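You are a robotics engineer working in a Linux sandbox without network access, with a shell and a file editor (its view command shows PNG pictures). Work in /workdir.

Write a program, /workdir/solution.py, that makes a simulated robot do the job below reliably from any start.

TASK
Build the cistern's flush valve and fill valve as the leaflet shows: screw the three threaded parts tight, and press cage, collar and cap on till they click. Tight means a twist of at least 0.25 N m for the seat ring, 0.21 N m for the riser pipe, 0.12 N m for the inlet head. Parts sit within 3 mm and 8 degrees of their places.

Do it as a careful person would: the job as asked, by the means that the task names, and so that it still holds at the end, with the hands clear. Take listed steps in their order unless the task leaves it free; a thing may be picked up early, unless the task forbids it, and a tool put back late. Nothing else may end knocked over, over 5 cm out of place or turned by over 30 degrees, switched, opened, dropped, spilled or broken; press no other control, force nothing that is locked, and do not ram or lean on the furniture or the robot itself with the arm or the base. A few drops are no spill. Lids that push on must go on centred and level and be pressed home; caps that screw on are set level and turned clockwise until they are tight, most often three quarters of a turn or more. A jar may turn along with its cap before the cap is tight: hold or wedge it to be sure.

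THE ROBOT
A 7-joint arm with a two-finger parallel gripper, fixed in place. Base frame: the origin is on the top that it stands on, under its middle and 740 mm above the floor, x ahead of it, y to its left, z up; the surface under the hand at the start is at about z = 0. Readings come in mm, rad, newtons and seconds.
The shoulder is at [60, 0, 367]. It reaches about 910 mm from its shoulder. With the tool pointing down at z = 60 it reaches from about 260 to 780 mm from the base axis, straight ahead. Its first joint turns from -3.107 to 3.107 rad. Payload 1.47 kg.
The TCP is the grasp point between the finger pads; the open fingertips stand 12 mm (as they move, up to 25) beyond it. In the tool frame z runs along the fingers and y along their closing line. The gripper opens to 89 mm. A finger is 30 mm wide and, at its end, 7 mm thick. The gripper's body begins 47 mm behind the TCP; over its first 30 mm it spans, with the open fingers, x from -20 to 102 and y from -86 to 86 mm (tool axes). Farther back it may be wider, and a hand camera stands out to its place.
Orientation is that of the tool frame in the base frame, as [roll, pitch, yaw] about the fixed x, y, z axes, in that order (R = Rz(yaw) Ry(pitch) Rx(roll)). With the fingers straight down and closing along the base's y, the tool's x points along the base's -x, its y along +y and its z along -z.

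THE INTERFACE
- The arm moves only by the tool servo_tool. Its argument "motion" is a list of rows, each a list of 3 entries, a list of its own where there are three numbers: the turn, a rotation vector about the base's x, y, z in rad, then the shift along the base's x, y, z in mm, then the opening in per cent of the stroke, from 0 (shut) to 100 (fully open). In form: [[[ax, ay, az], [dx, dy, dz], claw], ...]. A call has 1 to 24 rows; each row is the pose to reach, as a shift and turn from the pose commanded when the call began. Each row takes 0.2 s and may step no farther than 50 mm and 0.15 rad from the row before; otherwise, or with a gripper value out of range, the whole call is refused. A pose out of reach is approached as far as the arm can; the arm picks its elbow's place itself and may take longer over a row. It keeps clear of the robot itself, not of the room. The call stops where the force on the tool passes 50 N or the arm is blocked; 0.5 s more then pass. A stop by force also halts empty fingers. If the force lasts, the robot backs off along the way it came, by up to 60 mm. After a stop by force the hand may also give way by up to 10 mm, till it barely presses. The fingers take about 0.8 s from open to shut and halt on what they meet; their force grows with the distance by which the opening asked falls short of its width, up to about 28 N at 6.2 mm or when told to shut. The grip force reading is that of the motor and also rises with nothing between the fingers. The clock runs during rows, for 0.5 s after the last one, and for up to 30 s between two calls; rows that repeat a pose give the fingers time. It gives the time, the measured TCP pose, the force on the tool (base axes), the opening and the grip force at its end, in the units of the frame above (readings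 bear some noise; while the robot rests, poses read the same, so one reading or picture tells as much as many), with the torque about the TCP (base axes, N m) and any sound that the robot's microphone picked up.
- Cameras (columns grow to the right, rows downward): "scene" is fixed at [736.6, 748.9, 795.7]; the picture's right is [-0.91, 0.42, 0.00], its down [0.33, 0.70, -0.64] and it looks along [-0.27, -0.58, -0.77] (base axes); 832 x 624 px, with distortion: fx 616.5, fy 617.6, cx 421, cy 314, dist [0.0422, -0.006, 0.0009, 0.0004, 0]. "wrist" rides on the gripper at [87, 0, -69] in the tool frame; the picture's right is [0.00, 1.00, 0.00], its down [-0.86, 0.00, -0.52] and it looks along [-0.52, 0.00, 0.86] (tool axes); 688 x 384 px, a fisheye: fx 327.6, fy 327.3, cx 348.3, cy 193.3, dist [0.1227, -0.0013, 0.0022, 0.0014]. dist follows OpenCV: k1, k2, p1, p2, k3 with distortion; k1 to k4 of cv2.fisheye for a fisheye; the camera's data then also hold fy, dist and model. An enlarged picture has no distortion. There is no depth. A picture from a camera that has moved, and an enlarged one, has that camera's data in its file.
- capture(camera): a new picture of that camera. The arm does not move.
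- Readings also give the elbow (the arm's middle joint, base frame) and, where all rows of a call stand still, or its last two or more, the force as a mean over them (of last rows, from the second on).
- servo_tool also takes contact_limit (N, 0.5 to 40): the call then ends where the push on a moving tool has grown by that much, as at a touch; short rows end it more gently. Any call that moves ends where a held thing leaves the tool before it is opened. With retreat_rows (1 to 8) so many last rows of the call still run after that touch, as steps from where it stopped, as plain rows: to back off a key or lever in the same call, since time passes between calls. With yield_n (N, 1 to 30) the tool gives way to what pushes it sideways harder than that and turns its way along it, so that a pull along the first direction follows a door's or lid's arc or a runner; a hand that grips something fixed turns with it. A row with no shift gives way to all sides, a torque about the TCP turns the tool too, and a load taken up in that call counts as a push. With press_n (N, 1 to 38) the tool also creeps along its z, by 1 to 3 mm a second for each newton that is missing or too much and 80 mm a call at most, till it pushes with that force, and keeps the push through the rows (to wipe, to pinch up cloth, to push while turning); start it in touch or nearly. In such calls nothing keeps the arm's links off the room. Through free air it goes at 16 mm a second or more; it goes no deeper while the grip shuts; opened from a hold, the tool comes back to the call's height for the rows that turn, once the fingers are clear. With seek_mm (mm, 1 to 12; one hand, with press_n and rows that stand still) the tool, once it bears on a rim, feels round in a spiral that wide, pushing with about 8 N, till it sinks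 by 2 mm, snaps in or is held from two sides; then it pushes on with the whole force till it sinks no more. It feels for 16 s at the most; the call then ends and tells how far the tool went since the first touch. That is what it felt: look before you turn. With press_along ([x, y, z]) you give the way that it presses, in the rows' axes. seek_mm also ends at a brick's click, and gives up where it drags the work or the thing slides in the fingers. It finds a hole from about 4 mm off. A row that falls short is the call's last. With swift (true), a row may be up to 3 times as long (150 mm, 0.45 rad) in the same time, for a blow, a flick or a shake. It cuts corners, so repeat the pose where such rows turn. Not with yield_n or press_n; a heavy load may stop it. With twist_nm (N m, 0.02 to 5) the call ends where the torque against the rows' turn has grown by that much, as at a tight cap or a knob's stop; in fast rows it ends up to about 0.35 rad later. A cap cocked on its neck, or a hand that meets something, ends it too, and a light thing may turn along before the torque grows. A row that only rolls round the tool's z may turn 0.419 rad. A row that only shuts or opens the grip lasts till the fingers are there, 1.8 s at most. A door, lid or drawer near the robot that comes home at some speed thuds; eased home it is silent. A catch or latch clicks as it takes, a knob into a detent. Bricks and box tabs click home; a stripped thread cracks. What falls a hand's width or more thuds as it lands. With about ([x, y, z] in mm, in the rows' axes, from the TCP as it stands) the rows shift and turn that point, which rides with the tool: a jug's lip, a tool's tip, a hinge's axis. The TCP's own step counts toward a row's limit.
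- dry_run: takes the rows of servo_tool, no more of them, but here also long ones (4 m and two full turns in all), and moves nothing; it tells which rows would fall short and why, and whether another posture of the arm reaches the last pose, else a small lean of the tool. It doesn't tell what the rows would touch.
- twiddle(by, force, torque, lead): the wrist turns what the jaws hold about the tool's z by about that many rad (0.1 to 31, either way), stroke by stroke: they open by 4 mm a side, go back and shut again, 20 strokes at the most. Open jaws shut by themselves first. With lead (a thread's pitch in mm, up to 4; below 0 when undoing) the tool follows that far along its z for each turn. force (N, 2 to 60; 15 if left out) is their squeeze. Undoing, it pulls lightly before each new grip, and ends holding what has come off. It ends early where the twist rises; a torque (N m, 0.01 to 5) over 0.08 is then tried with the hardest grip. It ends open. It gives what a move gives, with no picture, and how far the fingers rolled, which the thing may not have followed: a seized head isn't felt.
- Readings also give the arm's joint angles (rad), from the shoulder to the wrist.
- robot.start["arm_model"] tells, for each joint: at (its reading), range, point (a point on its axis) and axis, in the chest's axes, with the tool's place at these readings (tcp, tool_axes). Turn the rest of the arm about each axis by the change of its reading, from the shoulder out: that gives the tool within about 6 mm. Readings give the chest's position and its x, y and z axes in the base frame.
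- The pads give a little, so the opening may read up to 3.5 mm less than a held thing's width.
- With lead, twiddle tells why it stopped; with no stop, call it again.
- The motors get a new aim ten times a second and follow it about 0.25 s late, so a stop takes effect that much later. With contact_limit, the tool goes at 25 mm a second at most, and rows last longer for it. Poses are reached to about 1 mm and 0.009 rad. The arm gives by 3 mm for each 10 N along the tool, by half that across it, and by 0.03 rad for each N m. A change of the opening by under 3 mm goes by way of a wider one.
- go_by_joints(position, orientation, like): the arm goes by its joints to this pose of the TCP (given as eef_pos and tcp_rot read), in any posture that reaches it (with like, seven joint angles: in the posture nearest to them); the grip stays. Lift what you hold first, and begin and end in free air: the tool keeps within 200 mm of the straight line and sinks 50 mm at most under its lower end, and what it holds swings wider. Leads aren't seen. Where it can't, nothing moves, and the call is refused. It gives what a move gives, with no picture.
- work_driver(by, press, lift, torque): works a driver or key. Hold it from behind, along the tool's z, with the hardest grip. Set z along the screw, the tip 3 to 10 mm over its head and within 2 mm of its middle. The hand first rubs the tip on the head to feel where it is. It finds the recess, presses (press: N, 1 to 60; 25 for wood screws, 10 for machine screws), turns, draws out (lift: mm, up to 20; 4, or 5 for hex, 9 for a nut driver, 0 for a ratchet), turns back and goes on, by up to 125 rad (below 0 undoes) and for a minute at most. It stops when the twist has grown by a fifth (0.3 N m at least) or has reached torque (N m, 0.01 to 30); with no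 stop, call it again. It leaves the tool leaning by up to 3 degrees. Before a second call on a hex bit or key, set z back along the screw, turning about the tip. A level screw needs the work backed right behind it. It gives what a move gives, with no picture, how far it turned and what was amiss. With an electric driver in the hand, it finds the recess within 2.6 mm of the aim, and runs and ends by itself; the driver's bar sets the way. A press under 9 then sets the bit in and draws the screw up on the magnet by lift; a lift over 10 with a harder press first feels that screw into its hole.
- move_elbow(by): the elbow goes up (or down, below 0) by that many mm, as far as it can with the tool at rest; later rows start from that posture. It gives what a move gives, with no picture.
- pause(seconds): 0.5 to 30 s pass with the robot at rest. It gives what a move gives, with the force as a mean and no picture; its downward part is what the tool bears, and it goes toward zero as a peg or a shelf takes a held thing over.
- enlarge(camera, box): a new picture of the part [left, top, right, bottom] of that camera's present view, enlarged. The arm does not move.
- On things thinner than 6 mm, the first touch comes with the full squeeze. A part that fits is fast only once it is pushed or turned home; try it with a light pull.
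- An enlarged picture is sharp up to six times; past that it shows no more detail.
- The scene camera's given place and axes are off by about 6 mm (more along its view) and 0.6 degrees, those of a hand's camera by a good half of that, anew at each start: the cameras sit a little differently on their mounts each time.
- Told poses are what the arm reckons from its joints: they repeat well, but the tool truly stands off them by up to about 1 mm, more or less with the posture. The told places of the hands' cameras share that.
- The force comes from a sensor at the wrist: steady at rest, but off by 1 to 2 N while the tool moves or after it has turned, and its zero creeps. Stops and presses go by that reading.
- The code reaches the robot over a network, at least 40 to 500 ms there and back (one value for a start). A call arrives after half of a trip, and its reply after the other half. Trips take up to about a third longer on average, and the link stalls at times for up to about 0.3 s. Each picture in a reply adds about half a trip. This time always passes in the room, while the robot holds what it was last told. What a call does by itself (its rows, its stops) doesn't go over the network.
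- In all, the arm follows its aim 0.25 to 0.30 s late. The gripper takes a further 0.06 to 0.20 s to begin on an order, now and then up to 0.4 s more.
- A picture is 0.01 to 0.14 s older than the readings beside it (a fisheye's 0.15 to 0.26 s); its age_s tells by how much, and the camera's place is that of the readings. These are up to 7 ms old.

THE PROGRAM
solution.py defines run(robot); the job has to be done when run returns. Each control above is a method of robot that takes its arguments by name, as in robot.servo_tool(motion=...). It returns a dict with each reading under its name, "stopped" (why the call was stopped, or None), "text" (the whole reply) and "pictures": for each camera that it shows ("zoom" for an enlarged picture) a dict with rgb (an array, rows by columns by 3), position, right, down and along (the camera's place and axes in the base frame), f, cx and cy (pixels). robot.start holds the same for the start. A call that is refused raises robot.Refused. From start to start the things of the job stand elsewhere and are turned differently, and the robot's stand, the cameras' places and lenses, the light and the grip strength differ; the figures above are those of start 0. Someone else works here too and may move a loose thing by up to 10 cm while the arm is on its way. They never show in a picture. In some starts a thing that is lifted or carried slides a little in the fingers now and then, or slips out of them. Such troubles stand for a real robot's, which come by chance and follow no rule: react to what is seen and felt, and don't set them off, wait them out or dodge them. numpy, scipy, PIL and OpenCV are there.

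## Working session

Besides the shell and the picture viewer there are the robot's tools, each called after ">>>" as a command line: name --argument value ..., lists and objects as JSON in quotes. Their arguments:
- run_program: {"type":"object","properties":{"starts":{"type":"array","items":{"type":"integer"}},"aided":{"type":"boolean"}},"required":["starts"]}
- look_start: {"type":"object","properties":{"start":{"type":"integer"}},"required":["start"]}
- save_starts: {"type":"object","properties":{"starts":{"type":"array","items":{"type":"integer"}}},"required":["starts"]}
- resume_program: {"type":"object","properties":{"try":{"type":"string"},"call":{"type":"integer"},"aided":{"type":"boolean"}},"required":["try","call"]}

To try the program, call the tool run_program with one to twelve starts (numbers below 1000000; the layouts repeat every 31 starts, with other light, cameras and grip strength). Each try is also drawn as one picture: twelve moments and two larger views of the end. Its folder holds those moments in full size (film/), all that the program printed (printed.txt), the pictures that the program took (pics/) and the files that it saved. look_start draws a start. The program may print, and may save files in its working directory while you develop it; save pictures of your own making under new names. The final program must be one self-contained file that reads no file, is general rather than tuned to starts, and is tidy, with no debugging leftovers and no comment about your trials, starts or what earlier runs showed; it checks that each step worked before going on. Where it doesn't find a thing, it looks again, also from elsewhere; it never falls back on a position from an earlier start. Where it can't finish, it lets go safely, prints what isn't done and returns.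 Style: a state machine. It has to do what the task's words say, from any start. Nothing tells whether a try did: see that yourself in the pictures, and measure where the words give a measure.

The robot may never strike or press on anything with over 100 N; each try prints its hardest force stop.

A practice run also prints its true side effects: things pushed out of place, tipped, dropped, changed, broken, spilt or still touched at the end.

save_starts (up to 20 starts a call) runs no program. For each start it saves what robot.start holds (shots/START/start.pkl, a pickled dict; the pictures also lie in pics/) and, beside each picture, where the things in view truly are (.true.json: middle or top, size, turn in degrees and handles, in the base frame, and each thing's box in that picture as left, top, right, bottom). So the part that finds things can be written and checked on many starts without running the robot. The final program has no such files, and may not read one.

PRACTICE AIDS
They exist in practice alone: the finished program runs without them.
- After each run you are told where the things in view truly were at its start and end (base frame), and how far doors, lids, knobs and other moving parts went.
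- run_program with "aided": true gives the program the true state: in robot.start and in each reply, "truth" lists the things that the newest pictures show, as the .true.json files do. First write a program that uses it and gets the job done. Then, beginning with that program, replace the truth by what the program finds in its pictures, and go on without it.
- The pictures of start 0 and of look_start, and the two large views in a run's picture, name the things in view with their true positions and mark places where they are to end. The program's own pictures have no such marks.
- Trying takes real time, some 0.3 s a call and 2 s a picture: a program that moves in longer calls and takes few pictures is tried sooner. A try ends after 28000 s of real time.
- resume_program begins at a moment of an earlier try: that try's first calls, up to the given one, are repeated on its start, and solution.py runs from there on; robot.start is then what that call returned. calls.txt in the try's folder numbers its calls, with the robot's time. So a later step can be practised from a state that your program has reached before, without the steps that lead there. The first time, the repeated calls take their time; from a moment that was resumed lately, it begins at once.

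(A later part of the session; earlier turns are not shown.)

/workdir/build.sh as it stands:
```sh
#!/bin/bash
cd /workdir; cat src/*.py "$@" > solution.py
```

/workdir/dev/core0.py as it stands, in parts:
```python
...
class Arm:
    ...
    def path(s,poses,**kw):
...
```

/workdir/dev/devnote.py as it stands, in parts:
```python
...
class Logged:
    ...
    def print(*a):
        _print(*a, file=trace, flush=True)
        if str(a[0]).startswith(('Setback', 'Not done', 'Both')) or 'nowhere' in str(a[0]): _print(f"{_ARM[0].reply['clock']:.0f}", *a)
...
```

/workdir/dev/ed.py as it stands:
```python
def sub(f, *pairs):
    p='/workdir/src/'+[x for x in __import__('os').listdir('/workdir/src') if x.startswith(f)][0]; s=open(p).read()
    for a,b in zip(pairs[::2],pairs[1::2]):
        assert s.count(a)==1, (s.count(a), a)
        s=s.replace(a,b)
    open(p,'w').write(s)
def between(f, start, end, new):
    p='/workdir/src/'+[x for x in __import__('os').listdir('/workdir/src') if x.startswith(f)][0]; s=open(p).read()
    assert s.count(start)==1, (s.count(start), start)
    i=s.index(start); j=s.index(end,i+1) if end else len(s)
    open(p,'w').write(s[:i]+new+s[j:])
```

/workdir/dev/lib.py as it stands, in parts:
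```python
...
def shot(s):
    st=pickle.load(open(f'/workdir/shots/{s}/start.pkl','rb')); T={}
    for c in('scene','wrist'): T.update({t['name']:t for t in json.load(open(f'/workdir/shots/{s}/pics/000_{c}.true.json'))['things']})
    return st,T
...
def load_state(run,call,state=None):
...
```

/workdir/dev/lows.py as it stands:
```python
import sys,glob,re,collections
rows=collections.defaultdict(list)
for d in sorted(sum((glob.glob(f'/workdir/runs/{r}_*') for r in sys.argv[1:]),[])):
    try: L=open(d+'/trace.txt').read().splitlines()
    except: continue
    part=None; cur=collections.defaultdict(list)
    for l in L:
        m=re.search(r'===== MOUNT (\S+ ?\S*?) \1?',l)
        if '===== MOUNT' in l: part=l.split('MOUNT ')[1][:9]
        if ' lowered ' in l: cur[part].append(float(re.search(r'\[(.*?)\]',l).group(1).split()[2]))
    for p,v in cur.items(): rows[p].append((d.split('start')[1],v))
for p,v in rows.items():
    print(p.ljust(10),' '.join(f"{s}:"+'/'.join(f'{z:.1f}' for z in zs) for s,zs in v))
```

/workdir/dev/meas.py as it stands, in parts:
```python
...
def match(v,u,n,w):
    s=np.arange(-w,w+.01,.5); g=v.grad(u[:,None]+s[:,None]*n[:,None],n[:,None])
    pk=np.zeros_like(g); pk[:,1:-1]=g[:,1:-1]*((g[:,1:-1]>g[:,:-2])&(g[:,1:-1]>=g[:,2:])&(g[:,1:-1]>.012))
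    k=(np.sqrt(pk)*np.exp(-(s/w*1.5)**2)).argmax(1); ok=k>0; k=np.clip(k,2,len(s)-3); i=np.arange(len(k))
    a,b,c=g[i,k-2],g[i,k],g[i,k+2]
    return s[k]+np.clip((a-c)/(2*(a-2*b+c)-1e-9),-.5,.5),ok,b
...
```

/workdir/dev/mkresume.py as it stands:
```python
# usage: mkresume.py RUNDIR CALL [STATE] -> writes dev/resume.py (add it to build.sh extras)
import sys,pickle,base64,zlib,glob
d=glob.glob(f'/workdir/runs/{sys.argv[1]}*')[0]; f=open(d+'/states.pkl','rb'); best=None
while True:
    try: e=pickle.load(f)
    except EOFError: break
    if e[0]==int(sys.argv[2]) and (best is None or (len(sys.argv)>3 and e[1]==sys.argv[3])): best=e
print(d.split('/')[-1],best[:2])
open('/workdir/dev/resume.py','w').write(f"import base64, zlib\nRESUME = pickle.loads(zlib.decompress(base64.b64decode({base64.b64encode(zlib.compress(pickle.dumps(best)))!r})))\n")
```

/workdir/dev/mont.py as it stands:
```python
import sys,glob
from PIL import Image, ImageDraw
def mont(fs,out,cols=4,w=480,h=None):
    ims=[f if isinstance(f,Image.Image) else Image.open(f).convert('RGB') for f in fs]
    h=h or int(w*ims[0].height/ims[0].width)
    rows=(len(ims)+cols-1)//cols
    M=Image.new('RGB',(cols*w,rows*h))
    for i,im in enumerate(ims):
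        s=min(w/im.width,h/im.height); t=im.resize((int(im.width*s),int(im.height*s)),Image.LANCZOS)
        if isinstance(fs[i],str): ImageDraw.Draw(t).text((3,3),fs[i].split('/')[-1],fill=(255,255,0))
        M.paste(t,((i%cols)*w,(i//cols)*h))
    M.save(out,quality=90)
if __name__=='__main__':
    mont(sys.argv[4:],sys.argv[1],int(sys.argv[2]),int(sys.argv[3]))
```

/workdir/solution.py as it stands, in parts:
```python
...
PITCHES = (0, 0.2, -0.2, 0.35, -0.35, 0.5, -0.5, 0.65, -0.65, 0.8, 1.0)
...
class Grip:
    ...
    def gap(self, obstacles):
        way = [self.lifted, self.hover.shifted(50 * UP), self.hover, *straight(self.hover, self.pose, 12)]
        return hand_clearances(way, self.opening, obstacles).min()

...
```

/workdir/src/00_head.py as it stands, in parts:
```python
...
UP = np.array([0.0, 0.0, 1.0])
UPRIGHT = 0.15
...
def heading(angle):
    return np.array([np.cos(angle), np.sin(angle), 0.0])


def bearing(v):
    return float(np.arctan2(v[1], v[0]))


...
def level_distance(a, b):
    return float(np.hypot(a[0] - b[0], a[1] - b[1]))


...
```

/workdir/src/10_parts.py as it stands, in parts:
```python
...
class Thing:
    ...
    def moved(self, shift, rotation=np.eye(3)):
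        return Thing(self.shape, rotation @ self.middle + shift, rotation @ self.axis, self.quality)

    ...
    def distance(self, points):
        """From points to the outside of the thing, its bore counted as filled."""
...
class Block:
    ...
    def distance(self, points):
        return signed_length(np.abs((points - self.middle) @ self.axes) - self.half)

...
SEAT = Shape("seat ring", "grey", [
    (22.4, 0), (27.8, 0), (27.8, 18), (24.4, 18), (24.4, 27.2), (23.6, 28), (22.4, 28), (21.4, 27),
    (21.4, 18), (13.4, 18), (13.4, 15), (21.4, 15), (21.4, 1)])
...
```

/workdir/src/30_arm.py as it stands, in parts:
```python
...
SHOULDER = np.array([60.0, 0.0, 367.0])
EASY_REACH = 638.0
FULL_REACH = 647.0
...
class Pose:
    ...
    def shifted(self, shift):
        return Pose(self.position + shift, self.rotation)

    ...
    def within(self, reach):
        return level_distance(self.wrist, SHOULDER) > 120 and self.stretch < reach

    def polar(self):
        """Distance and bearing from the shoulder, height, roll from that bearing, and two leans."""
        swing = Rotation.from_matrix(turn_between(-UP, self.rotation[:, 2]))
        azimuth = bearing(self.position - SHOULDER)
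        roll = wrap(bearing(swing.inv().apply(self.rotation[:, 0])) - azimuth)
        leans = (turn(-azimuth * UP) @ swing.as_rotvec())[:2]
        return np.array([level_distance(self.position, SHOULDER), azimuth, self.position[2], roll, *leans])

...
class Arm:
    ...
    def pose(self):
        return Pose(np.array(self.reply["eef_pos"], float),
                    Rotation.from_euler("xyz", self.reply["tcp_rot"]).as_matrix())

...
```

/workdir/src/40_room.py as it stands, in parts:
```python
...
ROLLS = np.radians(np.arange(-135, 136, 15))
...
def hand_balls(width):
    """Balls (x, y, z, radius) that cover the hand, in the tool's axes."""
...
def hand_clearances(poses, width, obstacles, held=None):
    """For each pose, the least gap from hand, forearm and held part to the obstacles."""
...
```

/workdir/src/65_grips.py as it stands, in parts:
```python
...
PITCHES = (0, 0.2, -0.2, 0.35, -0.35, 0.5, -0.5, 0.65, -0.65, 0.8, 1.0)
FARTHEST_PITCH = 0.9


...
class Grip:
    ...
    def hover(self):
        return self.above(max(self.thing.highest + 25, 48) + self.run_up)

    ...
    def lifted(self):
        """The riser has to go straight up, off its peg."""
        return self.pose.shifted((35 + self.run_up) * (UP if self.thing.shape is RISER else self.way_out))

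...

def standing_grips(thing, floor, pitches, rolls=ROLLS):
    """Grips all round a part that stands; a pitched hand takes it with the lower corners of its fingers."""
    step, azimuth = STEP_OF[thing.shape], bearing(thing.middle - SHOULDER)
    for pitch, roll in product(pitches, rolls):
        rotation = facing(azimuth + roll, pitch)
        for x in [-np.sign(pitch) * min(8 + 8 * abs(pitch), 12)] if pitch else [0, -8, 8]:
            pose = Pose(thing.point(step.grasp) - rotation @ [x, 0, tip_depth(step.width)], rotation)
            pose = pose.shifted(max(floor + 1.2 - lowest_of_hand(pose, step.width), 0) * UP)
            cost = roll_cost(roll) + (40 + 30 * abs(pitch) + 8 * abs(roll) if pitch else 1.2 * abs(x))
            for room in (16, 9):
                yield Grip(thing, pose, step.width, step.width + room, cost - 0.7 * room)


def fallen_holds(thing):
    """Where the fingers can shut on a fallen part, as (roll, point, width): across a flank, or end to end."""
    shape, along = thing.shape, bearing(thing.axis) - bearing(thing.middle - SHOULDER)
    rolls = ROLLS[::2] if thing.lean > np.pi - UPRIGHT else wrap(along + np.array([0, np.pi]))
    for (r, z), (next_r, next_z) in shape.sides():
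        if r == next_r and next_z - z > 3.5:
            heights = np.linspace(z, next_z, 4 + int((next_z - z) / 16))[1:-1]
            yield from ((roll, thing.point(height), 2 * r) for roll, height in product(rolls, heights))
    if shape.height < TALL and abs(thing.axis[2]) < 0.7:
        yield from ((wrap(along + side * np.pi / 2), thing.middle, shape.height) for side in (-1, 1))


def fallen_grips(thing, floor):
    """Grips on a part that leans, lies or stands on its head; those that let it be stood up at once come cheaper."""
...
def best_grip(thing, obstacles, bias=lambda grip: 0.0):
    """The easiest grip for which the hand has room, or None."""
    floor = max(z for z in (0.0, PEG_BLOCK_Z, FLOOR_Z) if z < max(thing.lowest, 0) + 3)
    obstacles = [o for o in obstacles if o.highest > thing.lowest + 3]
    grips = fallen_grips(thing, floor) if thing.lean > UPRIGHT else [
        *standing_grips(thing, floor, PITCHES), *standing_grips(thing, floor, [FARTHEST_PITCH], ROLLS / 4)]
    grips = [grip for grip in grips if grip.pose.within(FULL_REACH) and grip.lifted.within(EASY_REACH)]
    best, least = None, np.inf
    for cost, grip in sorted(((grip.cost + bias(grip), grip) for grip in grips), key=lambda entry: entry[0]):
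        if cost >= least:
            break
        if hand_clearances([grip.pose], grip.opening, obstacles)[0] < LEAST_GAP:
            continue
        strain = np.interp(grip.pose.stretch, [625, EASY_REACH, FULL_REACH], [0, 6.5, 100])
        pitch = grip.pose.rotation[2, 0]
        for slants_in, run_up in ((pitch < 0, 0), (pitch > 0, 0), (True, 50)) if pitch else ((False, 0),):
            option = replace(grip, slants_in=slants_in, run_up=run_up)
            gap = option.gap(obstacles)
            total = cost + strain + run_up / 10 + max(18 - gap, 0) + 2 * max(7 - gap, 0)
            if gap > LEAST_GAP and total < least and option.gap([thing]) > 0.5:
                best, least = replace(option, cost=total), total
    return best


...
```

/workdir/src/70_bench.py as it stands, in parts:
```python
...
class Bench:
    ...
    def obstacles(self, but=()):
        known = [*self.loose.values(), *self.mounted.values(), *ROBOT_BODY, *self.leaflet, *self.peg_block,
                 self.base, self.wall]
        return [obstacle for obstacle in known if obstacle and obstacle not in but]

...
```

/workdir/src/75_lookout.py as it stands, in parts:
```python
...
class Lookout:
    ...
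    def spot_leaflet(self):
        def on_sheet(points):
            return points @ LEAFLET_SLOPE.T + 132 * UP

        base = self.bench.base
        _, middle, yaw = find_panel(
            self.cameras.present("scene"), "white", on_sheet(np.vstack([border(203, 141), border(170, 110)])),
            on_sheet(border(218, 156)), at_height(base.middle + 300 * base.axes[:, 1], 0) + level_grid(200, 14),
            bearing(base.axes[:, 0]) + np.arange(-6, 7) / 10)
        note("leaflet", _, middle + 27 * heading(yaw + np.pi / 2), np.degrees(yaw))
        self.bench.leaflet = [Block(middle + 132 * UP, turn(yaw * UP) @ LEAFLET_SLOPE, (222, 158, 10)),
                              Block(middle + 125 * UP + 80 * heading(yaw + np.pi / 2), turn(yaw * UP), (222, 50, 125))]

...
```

```bash
cd /workdir; cat > /tmp/b.py <<'E'
exec(open('/workdir/dev/lib.py').read())
import re
for d in sorted(glob.glob('runs/02[356]_*')+glob.glob('runs/033_*')):
    s=int(d.split('start')[1]); st,T=shot(s%31); out=[]; gripped=set(); tgt=None; last={}
    if not os.path.exists(d+'/trace.txt'): continue
    for l in open(d+'/trace.txt'):
        m=re.match(r'\s*([\d.]+) identify wrist (\w+ ?[a-z]*) [\d.]+ .*?\)\) \[([^\]]*)\]',l)
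        if m: last[m[2].strip()]=(float(m[1]),np.array(m[3].split(),float)); tgt=m[2].strip()
        if ' gripped ' in l and tgt and tgt not in gripped:
            gripped.add(tgt)
            if tgt in T:
                dd=level_distance(last[tgt][1],T[tgt]['centre'])
                if dd>12: out.append(f"{tgt} #{len(gripped)} by {dd:.0f} r {level_distance(T[tgt]['centre'],SHOULDER):.0f}->{level_distance(last[tgt][1],SHOULDER):.0f}")
    print(d[5:],len(gripped),out)
E
python3 /tmp/b.py
```

```text
023_start33 14 ['outlet gasket #3 by 62 r 479->537']
023_start40 14 []
023_start48 12 []
023_start56 14 []
025_start1 4 []
025_start10 3 []
025_start14 4 []
025_start19 4 []
025_start3 1 []
025_start4 3 []
025_start6 6 []
025_start8 4 []
026_start68 1 []
026_start69 14 ['seat ring #5 by 96 r 653->651']
026_start70 14 []
026_start75 14 []
026_start77 14 []
026_start79 14 []
026_start80 14 []
026_start82 4 []
026_start84 14 []
026_start86 14 []
026_start89 14 []
026_start90 14 []
033_start103 14 ['seat ring #5 by 59 r 667->620']
033_start104 14 []
033_start105 14 []
033_start107 4 []
033_start109 14 []
033_start112 14 []
033_start113 14 []
033_start94 14 []
033_start96 14 []
033_start97 14 []
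033_start98 14 ['inlet washer #5 by 65 r 396->357']
033_start99 14 []
```

```bash
cd /workdir/dev; python3 - <<'E'
from ed import *
sub('65','''FARTHEST_PITCH = 0.9
''','',
'''    grips = fallen_grips(thing, floor) if thing.lean > UPRIGHT else [
        *standing_grips(thing, floor, PITCHES), *standing_grips(thing, floor, [FARTHEST_PITCH], ROLLS / 4)]
    grips = [grip for grip in grips if grip.pose.within(FULL_REACH) and grip.lifted.within(EASY_REACH)]
''','''    grips = [grip for kind in ([standing_grips, far_grips] if thing.lean < UPRIGHT else [fallen_grips])
             for grip in kind(thing, floor) if grip.pose.within(FULL_REACH) and grip.lifted.within(EASY_REACH)]
''','''def standing_grips(thing, floor, pitches, rolls=ROLLS):''','''def standing_grips(thing, floor, pitches=PITCHES, rolls=ROLLS):''',
'''def fallen_holds(thing):''','''def far_grips(thing, floor):
    """Grips for a stretched arm, in which the ends of the fingers barely reach the part's widest place."""
    back = heading(bearing(SHOULDER - thing.middle))
    for grip, share in product(standing_grips(thing, floor, (0.7, 0.9), ROLLS[4:-4] / 4), (0.1, 0.2)):
        yield replace(grip, pose=grip.pose.shifted(share * grip.width * back), cost=grip.cost + 250 * share)


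def fallen_holds(thing):''')
E
cd ..; cat > /tmp/a.py <<'E'
exec(open('/workdir/dev/lib.py').read())
J=load_state('033_start107',113); B=J.bench; t=B.loose[SEAT]; print(t.middle)
for d in (0,3,6,9,12):
    u=t.moved(d*heading(bearing(t.middle-SHOULDER)))
    g=best_grip(u,B.obstacles([t]))
    print(d, g and (g.pose.polar(), np.arcsin(g.pose.rotation[2,0]), g.pose.stretch, g.lifted.stretch, g.gap(B.obstacles([t])), g.cost,g.slants_in))
E
python3 /tmp/a.py; sed -n 55,110p runs/033_start107/trace.txt | cut -c1-200; cd dev; python3 t11.py | tail -32
```

```text
[895.941  99.359  14.   ]
0 None
3 None
6 None
9 None
12 None
  97.8 ===== PICK outlet gasket head cap call 68 real 189 cpu 20
  97.8 grip ([166.42 -1.37 29.22 0 -0 0.2], -0.20, 8.31, True, 14.20, 57, 38.60) 
 108.8 refresh riser pipe None 
 108.8 refresh inlet filter (0.73, [1.23 0.28 0]) 
 108.8 refresh diaphragm (0.77, [1.89 0.28 0]) 
 108.8 refresh head cap (0.93, [1.66 -0.54 0]) 
 108.8 grip ([167.28 -1.36 29.22 0 -0 0.2], -0.20, 8.31, True, 14.46, 57, 30.34) 
 113.7 refresh riser pipe None 
 113.7 refresh inlet filter (0.71, [0.72 1.76 0]) 
 113.7 refresh diaphragm (0.83, [0.331 0.785 0.000]) 
 113.7 refresh head cap (0.91, [-0.166 0.820 -0.000]) 
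 113.7 identify wrist head cap 0.59 ((flush float, 0.38), (head cap, 0.91)) [95.21 -168 10.5] [0.000 0.000 1.000]  <n029>
 113.7 grip ([166.97 -1.36 29.22 0 0 0.2], -0.20, 8.31, True, 14.32, 57, 30.48) 
 121.2 gripped 40.80 41 21.80 (-0.70, 0.00, 0.00) [0.151 0.118 0.183] 
 122.8 ===== DECIDE outlet gasket head cap call 85 real 221 cpu 21
 122.8 ===== SET_DOWN outlet gasket head cap call 85 real 221 cpu 21
 124.1 in hand [8.37 0.64 17.11] [-0.195 0.001 -0.981] moved [-0.036 0.638 -0.478] 0.92  <n030>
Setback: the head cap slipped out of the fingers.
 129.7 ===== RECOVER outlet gasket head cap call 90 real 234 cpu 22
 139.8 ===== DECIDE outlet gasket head cap call 93 real 242 cpu 22
 139.8 ===== SEARCH outlet gasket head cap call 93 real 242 cpu 22
 144.2 identify wrist head cap 0.91 ((flush float, 0.26), (head cap, 0.88)) [96.3 -280.28 10.5] [0.000 0.000 1.000]  <n031>
 144.2 ===== DECIDE outlet gasket head cap call 98 real 252 cpu 22
 144.2 ===== PICK outlet gasket seat ring call 98 real 252 cpu 22
 144.2 grip ([773.69 0.19 27.08 0 -0 -0.35], 0.35, -7.03, False, 21.45, 71.60, 42.78) 
 156.2 refresh seat ring (0.00, [10.35 14.08 0]) 
 156.2 identify wrist seat ring 0.73 ((seat ring, 0.75)) [896.85 99.44 14] [0.000 0.000 1.000]  <n032>
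 156.2 refresh guide cage None 
 156.2 identify wrist seat ring 0.75 ((seat ring, 0.76)) [896.86 99.45 14] [0.000 0.000 1.000]  <n033>
 156.2 grip None 
 156.2 ===== MAKE_ROOM outlet gasket seat ring call 106 real 271 cpu 24
 165.8 refresh seat ring (0.63, [0.041 0.042 0.000]) 
 165.8 identify wrist seat ring 0.76 ((seat ring, 0.66)) [895.94 99.36 14] [0.000 0.000 1.000]  <n034>
 165.8 grip None 
Setback: the hand cannot get at the seat ring.
 165.8 ===== RECOVER outlet gasket seat ring call 111 real 282 cpu 25
 171.5 ===== DECIDE outlet gasket seat ring call 113 real 286 cpu 25
 171.5 ===== PICK outlet gasket seat ring call 113 real 286 cpu 25
 171.5 grip None 
 171.5 ===== MAKE_ROOM outlet gasket seat ring call 113 real 286 cpu 25
 174.7 refresh seat ring (0.63, [1.27 0.14 0]) 
 174.7 identify wrist seat ring 0.66 ((seat ring, 0.67)) [895.74 99.21 14] [0.000 0.000 1.000]  <n035>
 174.7 grip None 
Setback: the hand cannot get at the seat ring.
 174.7 ===== RECOVER outlet gasket seat ring call 117 real 295 cpu 26
 180.4 ===== DECIDE outlet gasket seat ring call 119 real 298 cpu 26
 180.4 ===== PICK outlet gasket seat ring call 119 real 299 cpu 26
 180.4 grip None 
 180.4 ===== MAKE_ROOM outlet gasket seat ring call 119 real 299 cpu 26
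 183.2 refresh seat ring (0.59, [2.75 1.32 0]) 
 183.2 identify wrist seat ring 0.67 ((seat ring, 0.66)) [896.45 99.71 14] [0.000 0.000 1.000]  <n036>
 183.2 grip None 
Setback: the hand cannot get at the seat ring.
 183.2 ===== RECOVER outlet gasket seat ring call 123 real 306 cpu 26
 188.9 ===== DECIDE outlet gasket seat ring call 125 real 309 cpu 26
 188.9 ===== PICK outlet gasket seat ring call 125 real 309 cpu 26
5 overflow collar lean 0.0 r 863 leaflet 333 slab 729 base 372 at [860. 323.  14.]
9 head cap lean 0.0 r 112 leaflet 435 slab -17 base 341 at [  58. -112.   10.]
9 head cap lean 0.0 r 118 leaflet 444 slab -15 base 352 at [  48. -117.   10.]
10 outlet gasket lean 0.0 r 868 leaflet 273 slab 722 base 343 at [845. 371.   4.]
10 overflow collar lean 0.0 r 875 leaflet 377 slab 706 base 382 at [798. 472.  14.]
10 overflow collar lean 0.0 r 866 leaflet 303 slab 713 base 351 at [827. 401.  14.]
17 diaphragm lean 0.0 r 164 leaflet 393 slab -17 base 176 at [110. 156.   8.]
17 diaphragm lean 0.0 r 185 leaflet 424 slab -17 base 183 at [ 76. 185.   8.]
18 flush seal lean 0.0 r 93 leaflet 436 slab -17 base 170 at [82. 91.  4.]
18 overflow collar lean 0.0 r 183 leaflet 356 slab -17 base 188 at [  6. 175.  14.]
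18 overflow collar lean 0.0 r 211 leaflet 323 slab -8 base 166 at [ 22. 208.  14.]
18 overflow collar lean 0.0 r 181 leaflet 367 slab -17 base 208 at [-12. 166.  14.]
20 flush float lean 0.0 r 870 leaflet 112 slab 736 base 335 at [ 797. -463.   13.]
21 overflow collar lean 0.0 r 866 leaflet 437 slab 692 base 426 at [776. 487.  14.]
23 overflow collar lean 0.0 r 871 leaflet 405 slab 707 base 424 at [806. 450.  14.]
23 overflow collar lean 0.0 r 875 leaflet 336 slab 729 base 401 at [850. 378.  14.]
25 overflow collar lean 0.0 r 874 leaflet 329 slab 685 base 302 at [731. 560.  14.]
26 seat ring lean 0.0 r 875 leaflet 299 slab 738 base 339 at [867. 337.  14.]
26 seat ring lean 0.0 r 866 leaflet 231 slab 748 base 315 at [886. 260.  14.]
27 inlet filter lean 0.0 r 494 leaflet 34 slab 358 base 260 at [ 459. -292.   14.]
27 inlet head lean 0.0 r 508 leaflet 28 slab 370 base 274 at [ 466. -305.   18.]
27 overflow collar lean 0.0 r 870 leaflet 302 slab 737 base 329 at [868. 321.  14.]
27 overflow collar lean 0.0 r 884 leaflet 251 slab 779 base 328 at [918. 214.  14.]
28 inlet head lean 0.0 r 134 leaflet 391 slab 1 base 170 at [  44. -133.   18.]
24 of 2404
```

```bash
cd /workdir; cat > /tmp/a.py <<'E'
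exec(open('/workdir/dev/lib.py').read())
J=load_state('033_start107',113); B=J.bench; t=B.loose[SEAT]; print(t.middle)
obs=[o for o in B.obstacles([t]) if o.highest>3]
for g in far_grips(t,0):
    if abs(g.pose.polar()[3])>.1: continue
    balls=hand_balls(g.opening); c=balls[:,:3]@g.pose.rotation.T+g.pose.position; d=B.leaflet[0].distance(c)-balls[:,3]
    way=[g.lifted,g.hover.shifted(50*UP),g.hover,g.pose]
    print(np.arcsin(g.pose.rotation[2,0]).round(2),g.pose.polar()[3].round(2),g.opening,round(g.pose.stretch,1),round(g.lifted.stretch,1),hand_clearances(way,g.opening,obs), balls[d.argmin()], (c[d.argmin()]-B.leaflet[0].middle)@B.leaflet[0].axes)
E
python3 /tmp/a.py
```

```text
[895.941  99.359  14.   ]
0.7 -0.07 71.6 646.2 636.2 [-5.417 11.348 -5.417 -4.714] [  0.     70.8   -57.971  13.   ] [-229.583  -61.251  -13.338]
0.7 -0.07 71.6 640.9 630.9 [-10.482  12.287  -9.969 -10.16 ] [  0.     70.8   -57.971  13.   ] [-224.518  -62.327  -11.314]
0.7 -0.07 64.6 646.2 636.2 [-2.75  14.374 -2.573 -2.604] [  0.     67.3   -56.179  13.   ] [-232.25   -63.655  -11.736]
0.7 -0.07 64.6 640.9 630.9 [-7.815 14.893 -6.492 -7.815] [  0.     67.3   -56.179  13.   ] [-227.185  -64.731   -9.712]
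0.7 0.0 71.6 645.9 635.9 [-2.479  8.845 -2.479 -0.177] [  0.     70.8   -57.971  13.   ] [-232.521  -59.128  -17.33 ]
0.7 0.0 71.6 640.6 630.6 [-7.544  8.861 -7.544 -5.39 ] [  0.     70.8   -57.971  13.   ] [-227.456  -60.205  -15.306]
0.7 0.0 64.6 645.9 635.9 [ 0.016 12.167  0.016  1.161] [  0.     67.3   -56.179  13.   ] [-235.016  -61.612  -15.579]
0.7 0.0 64.6 640.6 630.6 [-5.05  11.869 -5.049 -4.291] [  0.     67.3   -56.179  13.   ] [-229.95   -62.688  -13.554]
0.7 0.07 71.6 646.2 636.2 [ 0.748  7.592  0.748 -1.677] [  0.  24. -95.  31.] [-229.886  -56.601   38.243]
0.7 0.07 71.6 640.9 630.9 [-4.318  6.406 -4.318 -2.602] [  0.  32. -68.  21.] [-238.287  -69.522   18.556]
0.7 0.07 64.6 646.2 636.2 [ 3.06  11.023  3.06  -1.677] [  0.  24. -95.  31.] [-229.886  -56.601   38.243]
0.7 0.07 64.6 640.9 630.9 [-2.005  9.726 -2.005 -2.602] [  0.  32. -68.  21.] [-238.287  -69.522   18.556]
0.9 -0.07 71.6 636.2 623.5 [-16.708  11.337 -12.137 -10.612] [  0.     70.8   -57.971  13.   ] [-218.292  -72.306  -12.388]
0.9 -0.07 71.6 631.1 618.3 [-16.932  13.135 -10.113 -12.636] [  0.     70.8   -57.971  13.   ] [-213.227  -73.382  -10.364]
0.9 -0.07 64.6 636.2 623.5 [-13.821  13.479  -9.995 -12.231] [  0.     67.3   -56.179  13.   ] [-221.179  -74.428  -10.769]
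0.9 -0.07 64.6 631.1 618.3 [-15.313  15.503  -7.97  -14.256] [  0.     67.3   -56.179  13.   ] [-216.114  -75.504   -8.744]
0.9 0.0 71.6 635.8 623.1 [-14.14    6.681 -14.14   -8.415] [  0.  32. -68.  21.] [-229.701  -82.442   19.954]
0.9 0.0 71.6 630.7 617.8 [-19.206   8.706 -14.768  -8.735] [  0.  32. -68.  21.] [-224.636  -83.518   21.978]
0.9 0.0 64.6 635.8 623.1 [-11.418   9.043 -11.418  -8.415] [  0.  32. -68.  21.] [-229.701  -82.442   19.954]
0.9 0.0 64.6 630.7 617.8 [-16.484  11.01  -12.464  -9.762] [  0.     67.3   -56.179  13.   ] [-218.516  -73.115  -13.238]
0.9 0.07 71.6 636.2 623.5 [-11.234   2.287 -11.234 -11.01 ] [  0.  32. -68.  21.] [-230.065  -80.283   15.895]
0.9 0.07 71.6 631.1 618.3 [-16.299   4.209 -16.299 -12.532] [  0.  32. -68.  21.] [-225.     -81.36    17.919]
0.9 0.07 64.6 636.2 623.5 [ -8.688   5.16   -8.688 -11.01 ] [  0.  32. -68.  21.] [-230.065  -80.283   15.895]
0.9 0.07 64.6 631.1 618.3 [-13.754   6.665 -13.754 -12.532] [  0.  32. -68.  21.] [-225.     -81.36    17.919]
```

```bash
cd /workdir/dev; python3 - <<'E'
from ed import *
sub('75','(222, 158, 10)','(216, 158, 10)','(222, 50, 125)','(216, 50, 125)')
E
cd ..; cat > dev/hfar.py <<'E'

def hook(job):
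    for b in job.bench.leaflet: b.half = (216, *b.half[1:])
    del job.steps[3:]
E
python3 dev/mkresume.py 033_start107 98 PICK; ./build.sh dev/devnote.py dev/resume.py dev/hfar.py; python3 dev/smoke.py
```

```text
033_start107 (98, 'PICK')
unused globals: ['RESUME', 'os', 'run']
unused methods: []
smoke OK, reached servo_tool
```

>>> resume_program --try "033_start107" --call 98

```text
start 107: the program ran to its end; ended at 387 s after 144 calls; force stops 0; side effects: none; picture: runs/034_start107/film.png
truly, at the start (base frame, mm): outlet gasket middle [355.0, 157.0, 4.0], turned -164.0 degrees; flush seal middle [545.0, 20.0, 4.0], turned -148.0 degrees; overflow tube middle [400.0, -235.0, 75.0], turned -160.0 degrees; flush float middle [497.0, 283.0, 13.0], turned -122.0 degrees; inlet washer middle [295.0, 47.0, 4.0], turned -59.0 degrees; fill float middle [230.0, 118.0, 22.0], turned -140.0 degrees; inlet filter middle [262.0, -29.0, 15.0], turned -124.0 degrees; diaphragm middle [244.0, -135.0, 8.0], turned -47.0 degrees; seat ring middle [816.0, 146.0, 14.0], turned 93.0 degrees; guide cage middle [736.0, 304.0, 47.0], turned -151.0 degrees; overflow collar middle [386.0, 322.0, 14.0], turned 72.0 degrees; riser pipe middle [270.0, -254.0, 81.0], turned -131.0 degrees; inlet head middle [411.0, -333.0, 19.0], turned 172.0 degrees; head cap middle [96.0, -168.0, 11.0], turned 17.0 degrees
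truly, at the end (base frame, mm): outlet gasket middle [450.0, 53.0, 34.0], turned 175.0 degrees; flush seal middle [545.0, 20.0, 4.0], turned -148.0 degrees; overflow tube middle [400.0, -235.0, 75.0], turned -160.0 degrees; flush float middle [497.0, 283.0, 13.0], turned -122.0 degrees; inlet washer middle [368.0, -28.0, 34.0], turned -82.0 degrees; fill float middle [230.0, 118.0, 22.0], turned -140.0 degrees; inlet filter middle [262.0, -29.0, 15.0], turned -124.0 degrees; diaphragm middle [244.0, -135.0, 8.0], turned -47.0 degrees; seat ring middle [449.0, 53.0, 52.0], turned 140.0 degrees; guide cage middle [640.0, 200.0, 47.0], turned -156.0 degrees; overflow collar middle [386.0, 322.0, 14.0], turned 72.0 degrees; riser pipe middle [270.0, -254.0, 81.0], turned -131.0 degrees; inlet head middle [411.0, -333.0, 19.0], turned 172.0 degrees; head cap middle [97.0, -280.0, 11.0], turned 10.0 degrees; peg block middle [270.0, -254.0, 20.0], turned -131.0 degrees
387 Both valves are built.
```

```bash
cd /workdir; head -30 runs/034_start107/trace.txt | cut -c1-200; sed -n 8,24p runs/034_start107/log.txt | cut -c1-520
```

```text
 145.2 ===== PICK outlet gasket seat ring call 98 real 84 cpu 0
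 145.2 grip ([773.69 0.19 27.08 0 -0 -0.35], 0.35, -7.03, False, 21.81, 71.60, 42.78) 
 155.7 refresh seat ring (0.00, [10.3 14.07 0]) 
 155.7 identify wrist seat ring 0.73 ((seat ring, 0.75)) [896.68 99.59 14] [0.000 0.000 1.000]  <n001>
 155.7 refresh guide cage None 
 155.7 identify wrist seat ring 0.75 ((seat ring, 0.76)) [896.69 99.61 14] [0.000 0.000 1.000]  <n002>
 155.7 grip ([832.24 0.12 27.32 0 -0 -0.7], 0.70, -0.66, False, 4.30, 71.60, 189.88) 
 164.0 refresh seat ring (0.49, [-0.002 -0.007 0.000]) 
 164.0 identify wrist seat ring 0.76 ((seat ring, 0.82)) [896.78 99.22 14] [0.000 0.000 1.000]  <n003>
 164.0 grip ([832.29 0.12 27.32 0 0 -0.7], 0.70, -0.66, False, 4.07, 71.60, 183.03) 
 171.8 gripped 55.60 55.60 20.80 (0.10, -0.10, 0.00) [0.099 -0.098 -0.218] 
 173.5 ===== DECIDE outlet gasket seat ring call 117 real 108 cpu 3
 173.5 ===== SET_DOWN outlet gasket seat ring call 117 real 108 cpu 3
 175.0 in hand [0.43 0.48 15.63] [0.645 0.002 -0.764] moved [1.05 0.48 -1] 0.91  <n004>
 182.4 in hand [0.23 -0.33 15.65] [0.644 0.004 -0.765] moved [-0.196 -0.805 0.021] 0.86  <n005>
 187.5 set down [539.78 380.52 15.2] [-0.001 -0.002 1.000] 1.14 (-0.10, 0.30, 0.80) 
 191.1 ===== DECIDE outlet gasket seat ring call 127 real 127 cpu 4
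 191.1 ===== PICK outlet gasket outlet gasket call 127 real 127 cpu 4
 191.1 grip ([333.55 0.49 22.73 0 0 0], 0.00, 0.00, False, 30.51, 73, -11.20) 
 197.5 refresh outlet gasket (0.78, [-0.350 0.690 -0.000]) 
 197.5 refresh inlet washer (0.63, [0.018 0.016 0.000]) 
 197.5 refresh fill float None 
 197.5 refresh inlet filter None 
 197.5 refresh flush float None 
 197.5 refresh overflow collar None 
 197.5 identify wrist outlet gasket 0.90 ((outlet gasket, 0.91)) [354.38 156.77 4] [0.000 0.000 1.000]  <n006>
 197.5 grip ([333.52 0.49 22.73 0 0 0], 0.00, 0.00, False, 31.17, 73, -19.20) 
 204.6 gripped 56.80 57 21.70 (-0.20, 0.20, 0.00) [0.017 0.134 -0.127] 
 206.3 ===== DECIDE outlet gasket outlet gasket call 138 real 142 cpu 5
 206.3 ===== MOUNT outlet gasket outlet gasket call 138 real 142 cpu 5
106 enlarge {'camera': 'wrist', 'box': [372, 10, 571, 204]} -> 
107 dry_run {'rows': 12, 'last': '([0.054 -0.346 -0.070], [66.57 -47.83 -47.71], 80.63)'} -> every row is in reach
108 dry_run {'rows': 11, 'last': '([0.054 -0.346 -0.070], [66.57 -47.83 1.29], 80.63)'} -> every row is in reach
109 servo_tool {'rows': 11, 'last': '([0.054 -0.346 -0.070], [66.57 -47.83 1.29], 80.63)'} -> clock: 162.7 | eef_pos: [886.8, 98.2, 77.3] | tcp_rot: [-3.138, -0.7, 0.119] | ft_force: [0.1, 0.5, 0.8] | wrist_torque: [-0.12, 0.06, -0.02] | opening: 72.0 | grasp_force: 0.1 | joint angles: [0.126, 1.396, -0.012, 0.838, 0.042, 0.208, -0.03] | elbow: [354.9, 37.1, 365.9] | joints allow a turn about the tool's z of: [3.491, -3.491]
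110 pause {'seconds': 0.5} -> clock: 164.0 | eef_pos: [886.5, 98.0, 76.9] | tcp_rot: [-3.138, -0.7, 0.117] | ft_force: [0.0, 0.8, 0.7] | mean force: [0.01, 0.43, 0.83] | wrist_torque: [-0.14, 0.05, -0.04] | opening: 72.0 | grasp_force: 0.0 | joint angles: [0.126, 1.396, -0.012, 0.838, 0.042, 0.208, -0.03] | elbow: [354.9, 37.1, 365.9]
111 capture {'camera': 'wrist'} -> 
112 enlarge {'camera': 'wrist', 'box': [246, 180, 430, 364]} -> 
113 dry_run {'rows': 3, 'last': '([-0.000 -0.000 -0.001], [0.03 -0.36 -49.16], 80.63)'} -> every row is in reach
114 servo_tool {'rows': 2, 'last': '([-0.000 -0.000 -0.001], [0.03 -0.36 -16.16], 80.63)'} -> clock: 167.2 | eef_pos: [886.5, 97.3, 60.1] | tcp_rot: [3.138, -0.703, 0.122] | ft_force: [0.2, 0.4, 0.7] | wrist_torque: [-0.11, 0.07, 0.0] | opening: 72.0 | grasp_force: 0.0 | joint angles: [0.127, 1.452, -0.017, 0.784, 0.04, 0.204, -0.024] | elbow: [354.9, 37.1, 350.0] | joints allow a turn about the tool's z of: [3.491, -3.491]
115 servo_tool {'contact_limit': 4, 'rows': 9, 'last': '([0.000 0.001 -0.000], [0 0.12 -32.96], 80.63)'} -> clock: 169.8 | eef_pos: [886.8, 97.9, 27.5] | tcp_rot: [3.138, -0.703, 0.122] | ft_force: [0.3, 0.0, -0.1] | wrist_torque: [0.0, 0.02, -0.01] | opening: 72.0 | grasp_force: 0.0 | joint angles: [0.126, 1.623, -0.021, 0.559, 0.037, 0.257, -0.017] | elbow: [348.0, 34.9, 298.9] | joints allow a turn about the tool's z of: [3.316, -3.316]
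116 servo_tool {'rows': 1, 'last': '([0.000 0.000 0.000], [0.000 0.000 0.000], 0.00)'} -> clock: 171.8 | eef_pos: [886.6, 97.9, 27.1] | tcp_rot: [3.138, -0.702, 0.122] | ft_force: [0.1, -0.1, 0.0] | mean force: [0.12, 0.03, -0.02] | wrist_torque: [0.01, 0.01, -0.01] | opening: 55.6 | grasp_force: 20.8 | joint angles: [0.126, 1.623, -0.021, 0.559, 0.037, 0.258, -0.017] | elbow: [348.0, 34.9, 298.9] | joints allow a turn about the tool's z of: [3.316, -3.316]
117 servo_tool {'rows': 4, 'last': '([0.000 0.001 -0.000], [-0.05 0.02 34.97], 0.00)'} -> clock: 173.5 | eef_pos: [885.9, 98.0, 61.7] | tcp_rot: [3.138, -0.702, 0.121] | ft_force: [-0.1, 0.2, -0.6] | wrist_torque: [-0.02, -0.04, -0.04] | opening: 55.6 | grasp_force: 21.8 | joint angles: [0.129, 1.445, -0.019, 0.792, 0.04, 0.204, -0.023] | elbow: [355.1, 37.1, 352.1] | joints allow a turn about the tool's z of: [3.491, -3.491]
118 pause {'seconds': 0.5} -> clock: 175.0 | eef_pos: [886.2, 98.1, 62.2] | tcp_rot: [3.138, -0.703, 0.122] | ft_force: [0.2, 0.2, -0.4] | mean force: [-0.02, 0.09, -0.3] | wrist_torque: [-0.01, 0.01, -0.03] | opening: 55.6 | grasp_force: 21.6 | joint angles: [0.129, 1.445, -0.019, 0.791, 0.038, 0.204, -0.023] | elbow: [355.1, 37.1, 352.1]
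119 enlarge {'camera': 'wrist', 'box': [211, 163, 457, 384]} -> 
120 dry_run {'rows': 19, 'last': '([0.001 -0.001 0.552], [-354.86 275.91 -1.49], 0.00)'} -> every row is in reach
121 servo_tool {'rows': 19, 'last': '([0.001 -0.001 0.552], [-354.86 275.91 -1.49], 0.00)'} -> clock: 181.1 | eef_pos: [531.3, 374.3, 60.6] | tcp_rot: [3.138, -0.705, 0.672] | ft_force: [-0.2, -0.2, 0.0] | wrist_torque: [0.01, -0.02, 0.0] | opening: 55.6 | grasp_force: 21.9 | joint angles: [0.637, 0.836, 0.051, 2.143, 0.058, -0.543, -0.075] | elbow: [261.1, 152.0, 524.9] | joints allow a turn about the tool's z of: [5.236, -5.236]
122 pause {'seconds': 0.5} -> clock: 182.4 | eef_pos: [531.4, 373.6, 60.1] | tcp_rot: [3.138, -0.702, 0.672] | ft_force: [-0.1, -0.3, -0.3] | mean force: [-0.02, 0.01, -0.3] | wrist_torque: [0.05, -0.03, 0.0] | opening: 55.6 | grasp_force: 22.4 | joint angles: [0.637, 0.834, 0.051, 2.145, 0.058, -0.541, -0.075] | elbow: [261.1, 152.0, 524.9]
```

View /workdir/runs/034_start107/film.png

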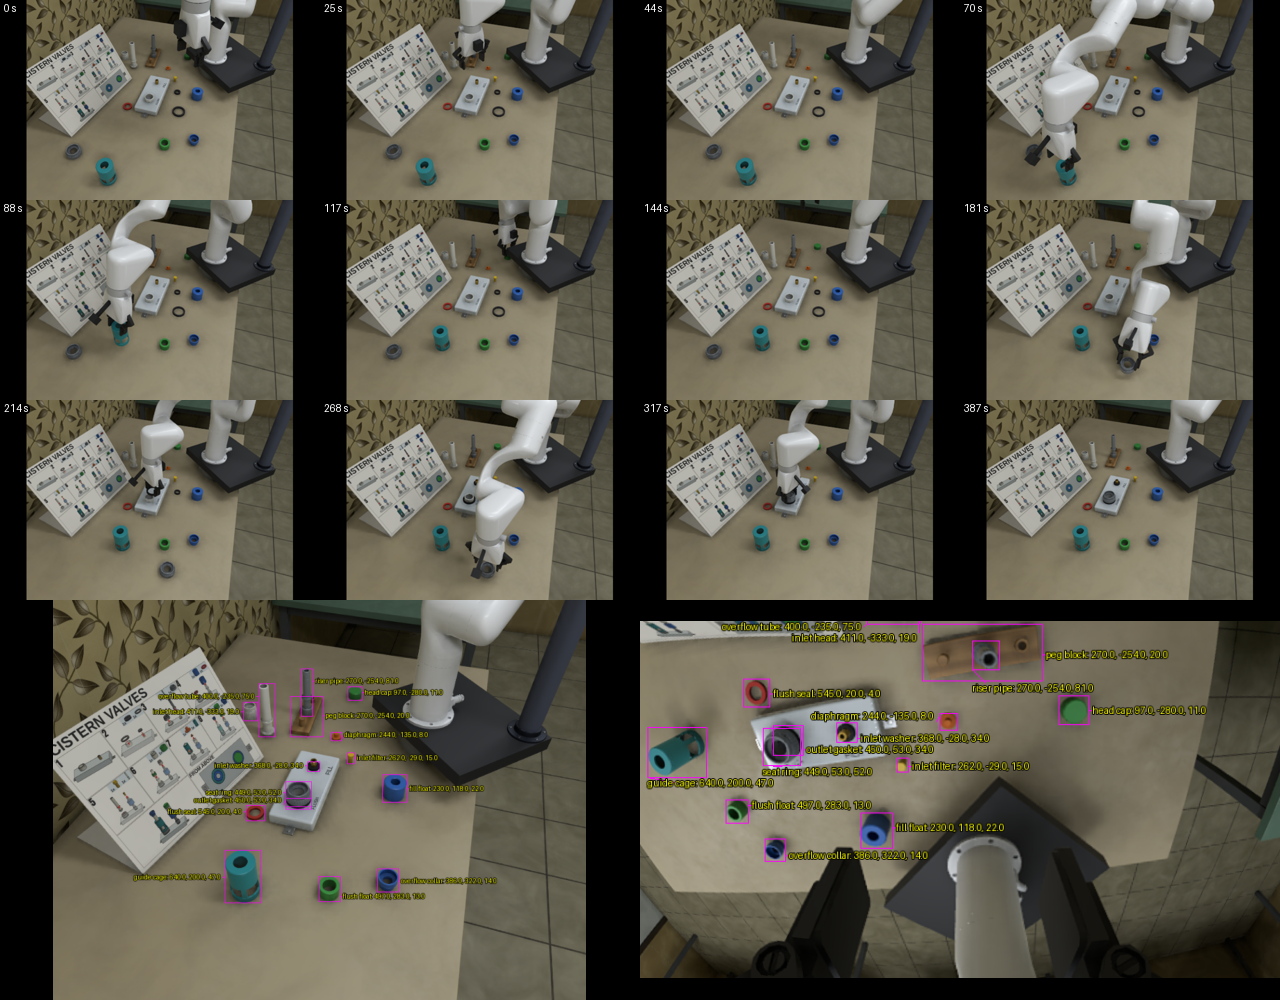

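```bash
cd /workdir; cat > dev/tight.py <<'E'
import sys,glob,re
for d in sorted(glob.glob(f'/workdir/runs/{sys.argv[1]}_*')):
    out=[]; cur=None; g=[]
    for l in open(d+'/trace.txt'):
        if '===== SCREW' in l: cur=[l.split()[3]+l.split()[4][:4],0,[],[]]; out.append(cur)
        if ' stroke ' in l and cur: cur[1]+=1
        if ' tighten ' in l: cur[2].append(l.split()[2][0])
        if ' snug ' in l: cur[3].append(float(re.findall(r'-?[\d.]+',l)[-1]))
        if ' gripped ' in l: g.append(float(l.split()[4]))
    print(d.split('start')[1],f'grip {sum(g)/len(g):.1f}',' | '.join(f"{n} {k} {''.join(t)} n{len(s)} max {max(s,default=0):.2f} last {sum(s[-5:])/max(len(s[-5:]),1):.2f}" for n,k,t,s in out))
E
python3 dev/tight.py 033; python3 dev/lows.py 033; grep -h "pressed" runs/033_*/trace.txt | grep -v "'pop': 0" | wc -l; head -30 runs/033_start99/trace.txt | cut -c1-200
```

```text
103 grip 27.8 seatring 6 T n3 max 0.78 last 0.67 | riserpipe 6 T n32 max 0.29 last 0.26 | inlethead 6 T n6 max 0.63 last 0.31
104 grip 27.7 seatring 6 T n7 max 0.90 last 0.48 | riserpipe 6 T n32 max 0.36 last 0.30 | inlethead 6 T n6 max 0.54 last 0.28
105 grip 27.8 seatring 6 T n1 max 0.79 last 0.79 | riserpipe 6 T n32 max 0.35 last 0.31 | inlethead 6 T n7 max 0.77 last 0.37
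107 grip 21.8 
109 grip 24.8 seatring 6 T n10 max 0.71 last 0.40 | riserpipe 6 T n32 max 0.31 last 0.25 | inlethead 6 T n8 max 0.48 last 0.26
112 grip 24.9 seatring 6 T n32 max 0.67 last 0.60 | riserpipe 6 T n32 max 0.25 last 0.19 | inlethead 6 T n11 max 0.49 last 0.29
113 grip 27.8 seatring 6 T n6 max 0.86 last 0.47 | riserpipe 6 T n32 max 0.36 last 0.30 | inlethead 6 T n6 max 0.85 last 0.34
94 grip 25.9 seatring 6 T n7 max 0.75 last 0.55 | riserpipe 6 T n32 max 0.32 last 0.24 | inlethead 6 T n6 max 0.70 last 0.33
96 grip 24.8 seatring 6 T n10 max 0.72 last 0.35 | riserpipe 6 T n32 max 0.29 last 0.22 | inlethead 6 T n8 max 0.50 last 0.30
97 grip 27.8 seatring 6 T n2 max 0.87 last 0.69 | riserpipe 6 T n32 max 0.31 last 0.27 | inlethead 6 T n6 max 0.67 last 0.32
98 grip 27.8 seatring 6 T n6 max 0.73 last 0.46 | riserpipe 6 F n32 max 0.33 last 0.22 | inlethead 6 T n6 max 0.55 last 0.29
99 grip 27.8 seatring 6 T n18 max 0.78 last 0.45 | riserpipe 6 T n32 max 0.28 last 0.21 | inlethead 6 T n6 max 0.48 last 0.26
outlet ga  103:1.2 104:0.8 105:-0.2 107:1.0 109:0.8 112:0.5 113:0.6 94:1.1 96:1.1 97:0.3 98:0.4 99:1.2
inlet was  103:21.9/0.7 104:-0.2 105:0.3 107:0.9 109:0.6 112:0.1 113:0.3 94:1.5 96:0.3 97:-0.0 98:0.5 99:1.4
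seat ring  103:7.2 104:6.6 105:6.3 109:7.0 112:6.8 113:6.8 94:7.1 96:7.1 97:7.0 98:7.1 99:7.8
riser pip  103:6.2 104:5.8 105:4.9 109:5.5 112:5.0 113:5.6 94:6.2 96:5.4 97:5.6 98:5.5 99:6.0
flush sea  103:9.3 104:9.7 105:9.2 109:8.4 112:7.9 113:9.1 94:8.8 96:9.7 97:8.2 98:9.5 99:10.6
fill floa  103:1.0 104:0.3 105:0.0 109:0.5 112:-0.0 113:0.5 94:0.8 96:0.6 97:0.5 98:-0.4 99:1.2
overflow   103:1.0/0.1 104:0.7/-0.4 105:-0.3/7.4/0.1 109:1.0/0.7 112:-0.0/6.8/0.3 113:0.7/8.2/-0.0 94:1.0/0.7 96:0.6/0.1 97:0.7/0.0 98:0.4/0.8 99:1.8/0.2
inlet fil  103:2.0 104:0.9 105:0.9 109:1.5 112:0.8 113:0.9 94:18.8/1.5 96:1.6 97:1.6 98:1.1 99:1.9
flush flo  103:19.4 104:19.3 105:18.5 109:18.7 112:18.4 113:18.9 94:18.2 96:19.9 97:18.9 98:18.5 99:19.9
inlet hea  103:6.7 104:6.7 105:6.3 109:13.1/7.1 112:6.7 113:7.0 94:6.5 96:7.0 97:6.5 98:6.4 99:7.7
guide cag  103:2.1 104:1.7 105:1.1 109:1.9 112:0.9 113:5.7 94:1.6 96:3.2 97:2.0 98:1.7 99:2.5
diaphragm  103:7.7/3.8 104:3.8 105:2.4 109:3.7 112:3.5 113:3.0 94:3.6 96:7.4/4.0 97:3.1 98:4.0 99:4.7
head cap   103:2.2 104:1.4 105:6.4/1.0 109:7.9/1.8 112:7.3/1.6 113:8.3/1.6 94:2.0 96:1.6 97:7.9/1.3 98:1.4 99:8.8/2.6
23
   0.0 ===== DECIDE outlet gasket None call 0 real 0 cpu 0
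   0.0 ===== FIND_BASE outlet gasket None call 0 real 0 cpu 0
   0.0 base scene 0.42 ((0.16, 0.00), (0.15, 0.79)) 
   0.0 base wrist 0.69 ((0.11, 0.00), (0.07, 0.00)) 
Setback: the base was not seen.
   9.1 ===== RECOVER outlet gasket None call 4 real 16 cpu 4
  13.1 ===== DECIDE outlet gasket None call 6 real 20 cpu 4
  13.1 ===== FIND_BASE outlet gasket None call 6 real 20 cpu 4
  14.3 base scene 0.20 ((0.13, 0.00), (0.00, 0.00)) 
  14.3 base wrist 0.15 ((0.13, 0.00), (0.17, 0.48)) 
Setback: the base was not seen.
  23.0 ===== RECOVER outlet gasket None call 11 real 45 cpu 10
  27.1 ===== DECIDE outlet gasket None call 13 real 48 cpu 10
  27.1 ===== FIND_BASE outlet gasket None call 13 real 48 cpu 10
  28.4 base scene 0.23 ((0.09, 0.00), (0.00, 0.00)) 
  28.4 base wrist 0.97 ((0.21, 0.00), (0.28, 0.26)) 
  28.4 leaflet 0.83 [586.07 -89.96 0] -97.45 
  28.4 stub scene outlet [282.29 -48.4 48.26] 0.76  <n001>
  28.4 stub scene inlet [284.16 -162.05 48.9] 0.74  <n002>
  40.6 base wrist 0.98 ((0.12, 0.00), (0.44, 0.41)) 
  40.6 stub wrist outlet [278.49 -46.16 49.71] 0.91  <n003>
  40.6 stub wrist inlet [277.59 -162.35 49.75] 0.73  <n004>
  40.6 mount wrist [-0.04 0.63 -1.68] [0.554 -0.011 -0.016] ([278.51 -46.08 30], [277.8 -161.25 30]) 0.47 
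  47.5 stub wrist outlet [278.26 -44.38 51.22] 0.87  <n005>
  47.5 stub wrist inlet [277.19 -159.64 52.89] 0.82  <n006>
  47.5 mount wrist [0.66 -0.18 -2.5] [-0.164 0.115 0.168] ([279.5 -44.95 30], [278.68 -160.14 30]) 0.62 
  54.2 stub wrist outlet [279.77 -44.46 52.97] 0.74  <n007>
  54.2 stub wrist inlet [279.3 -158.96 52.04] 0.82  <n008>
  54.2 mount wrist [-0.68 -0.75 -2.85] [0.02 -3.85 0.03] ([279.95 -44.45 30], [279.27 -159.8 30]) 0.77 
  58.0 mount scene [-1.5 0.49 -2.9] [-1.83 2.43 -8.25] ([279.95 -44.45 30], [279.27 -159.8 30]) 0.83 
```

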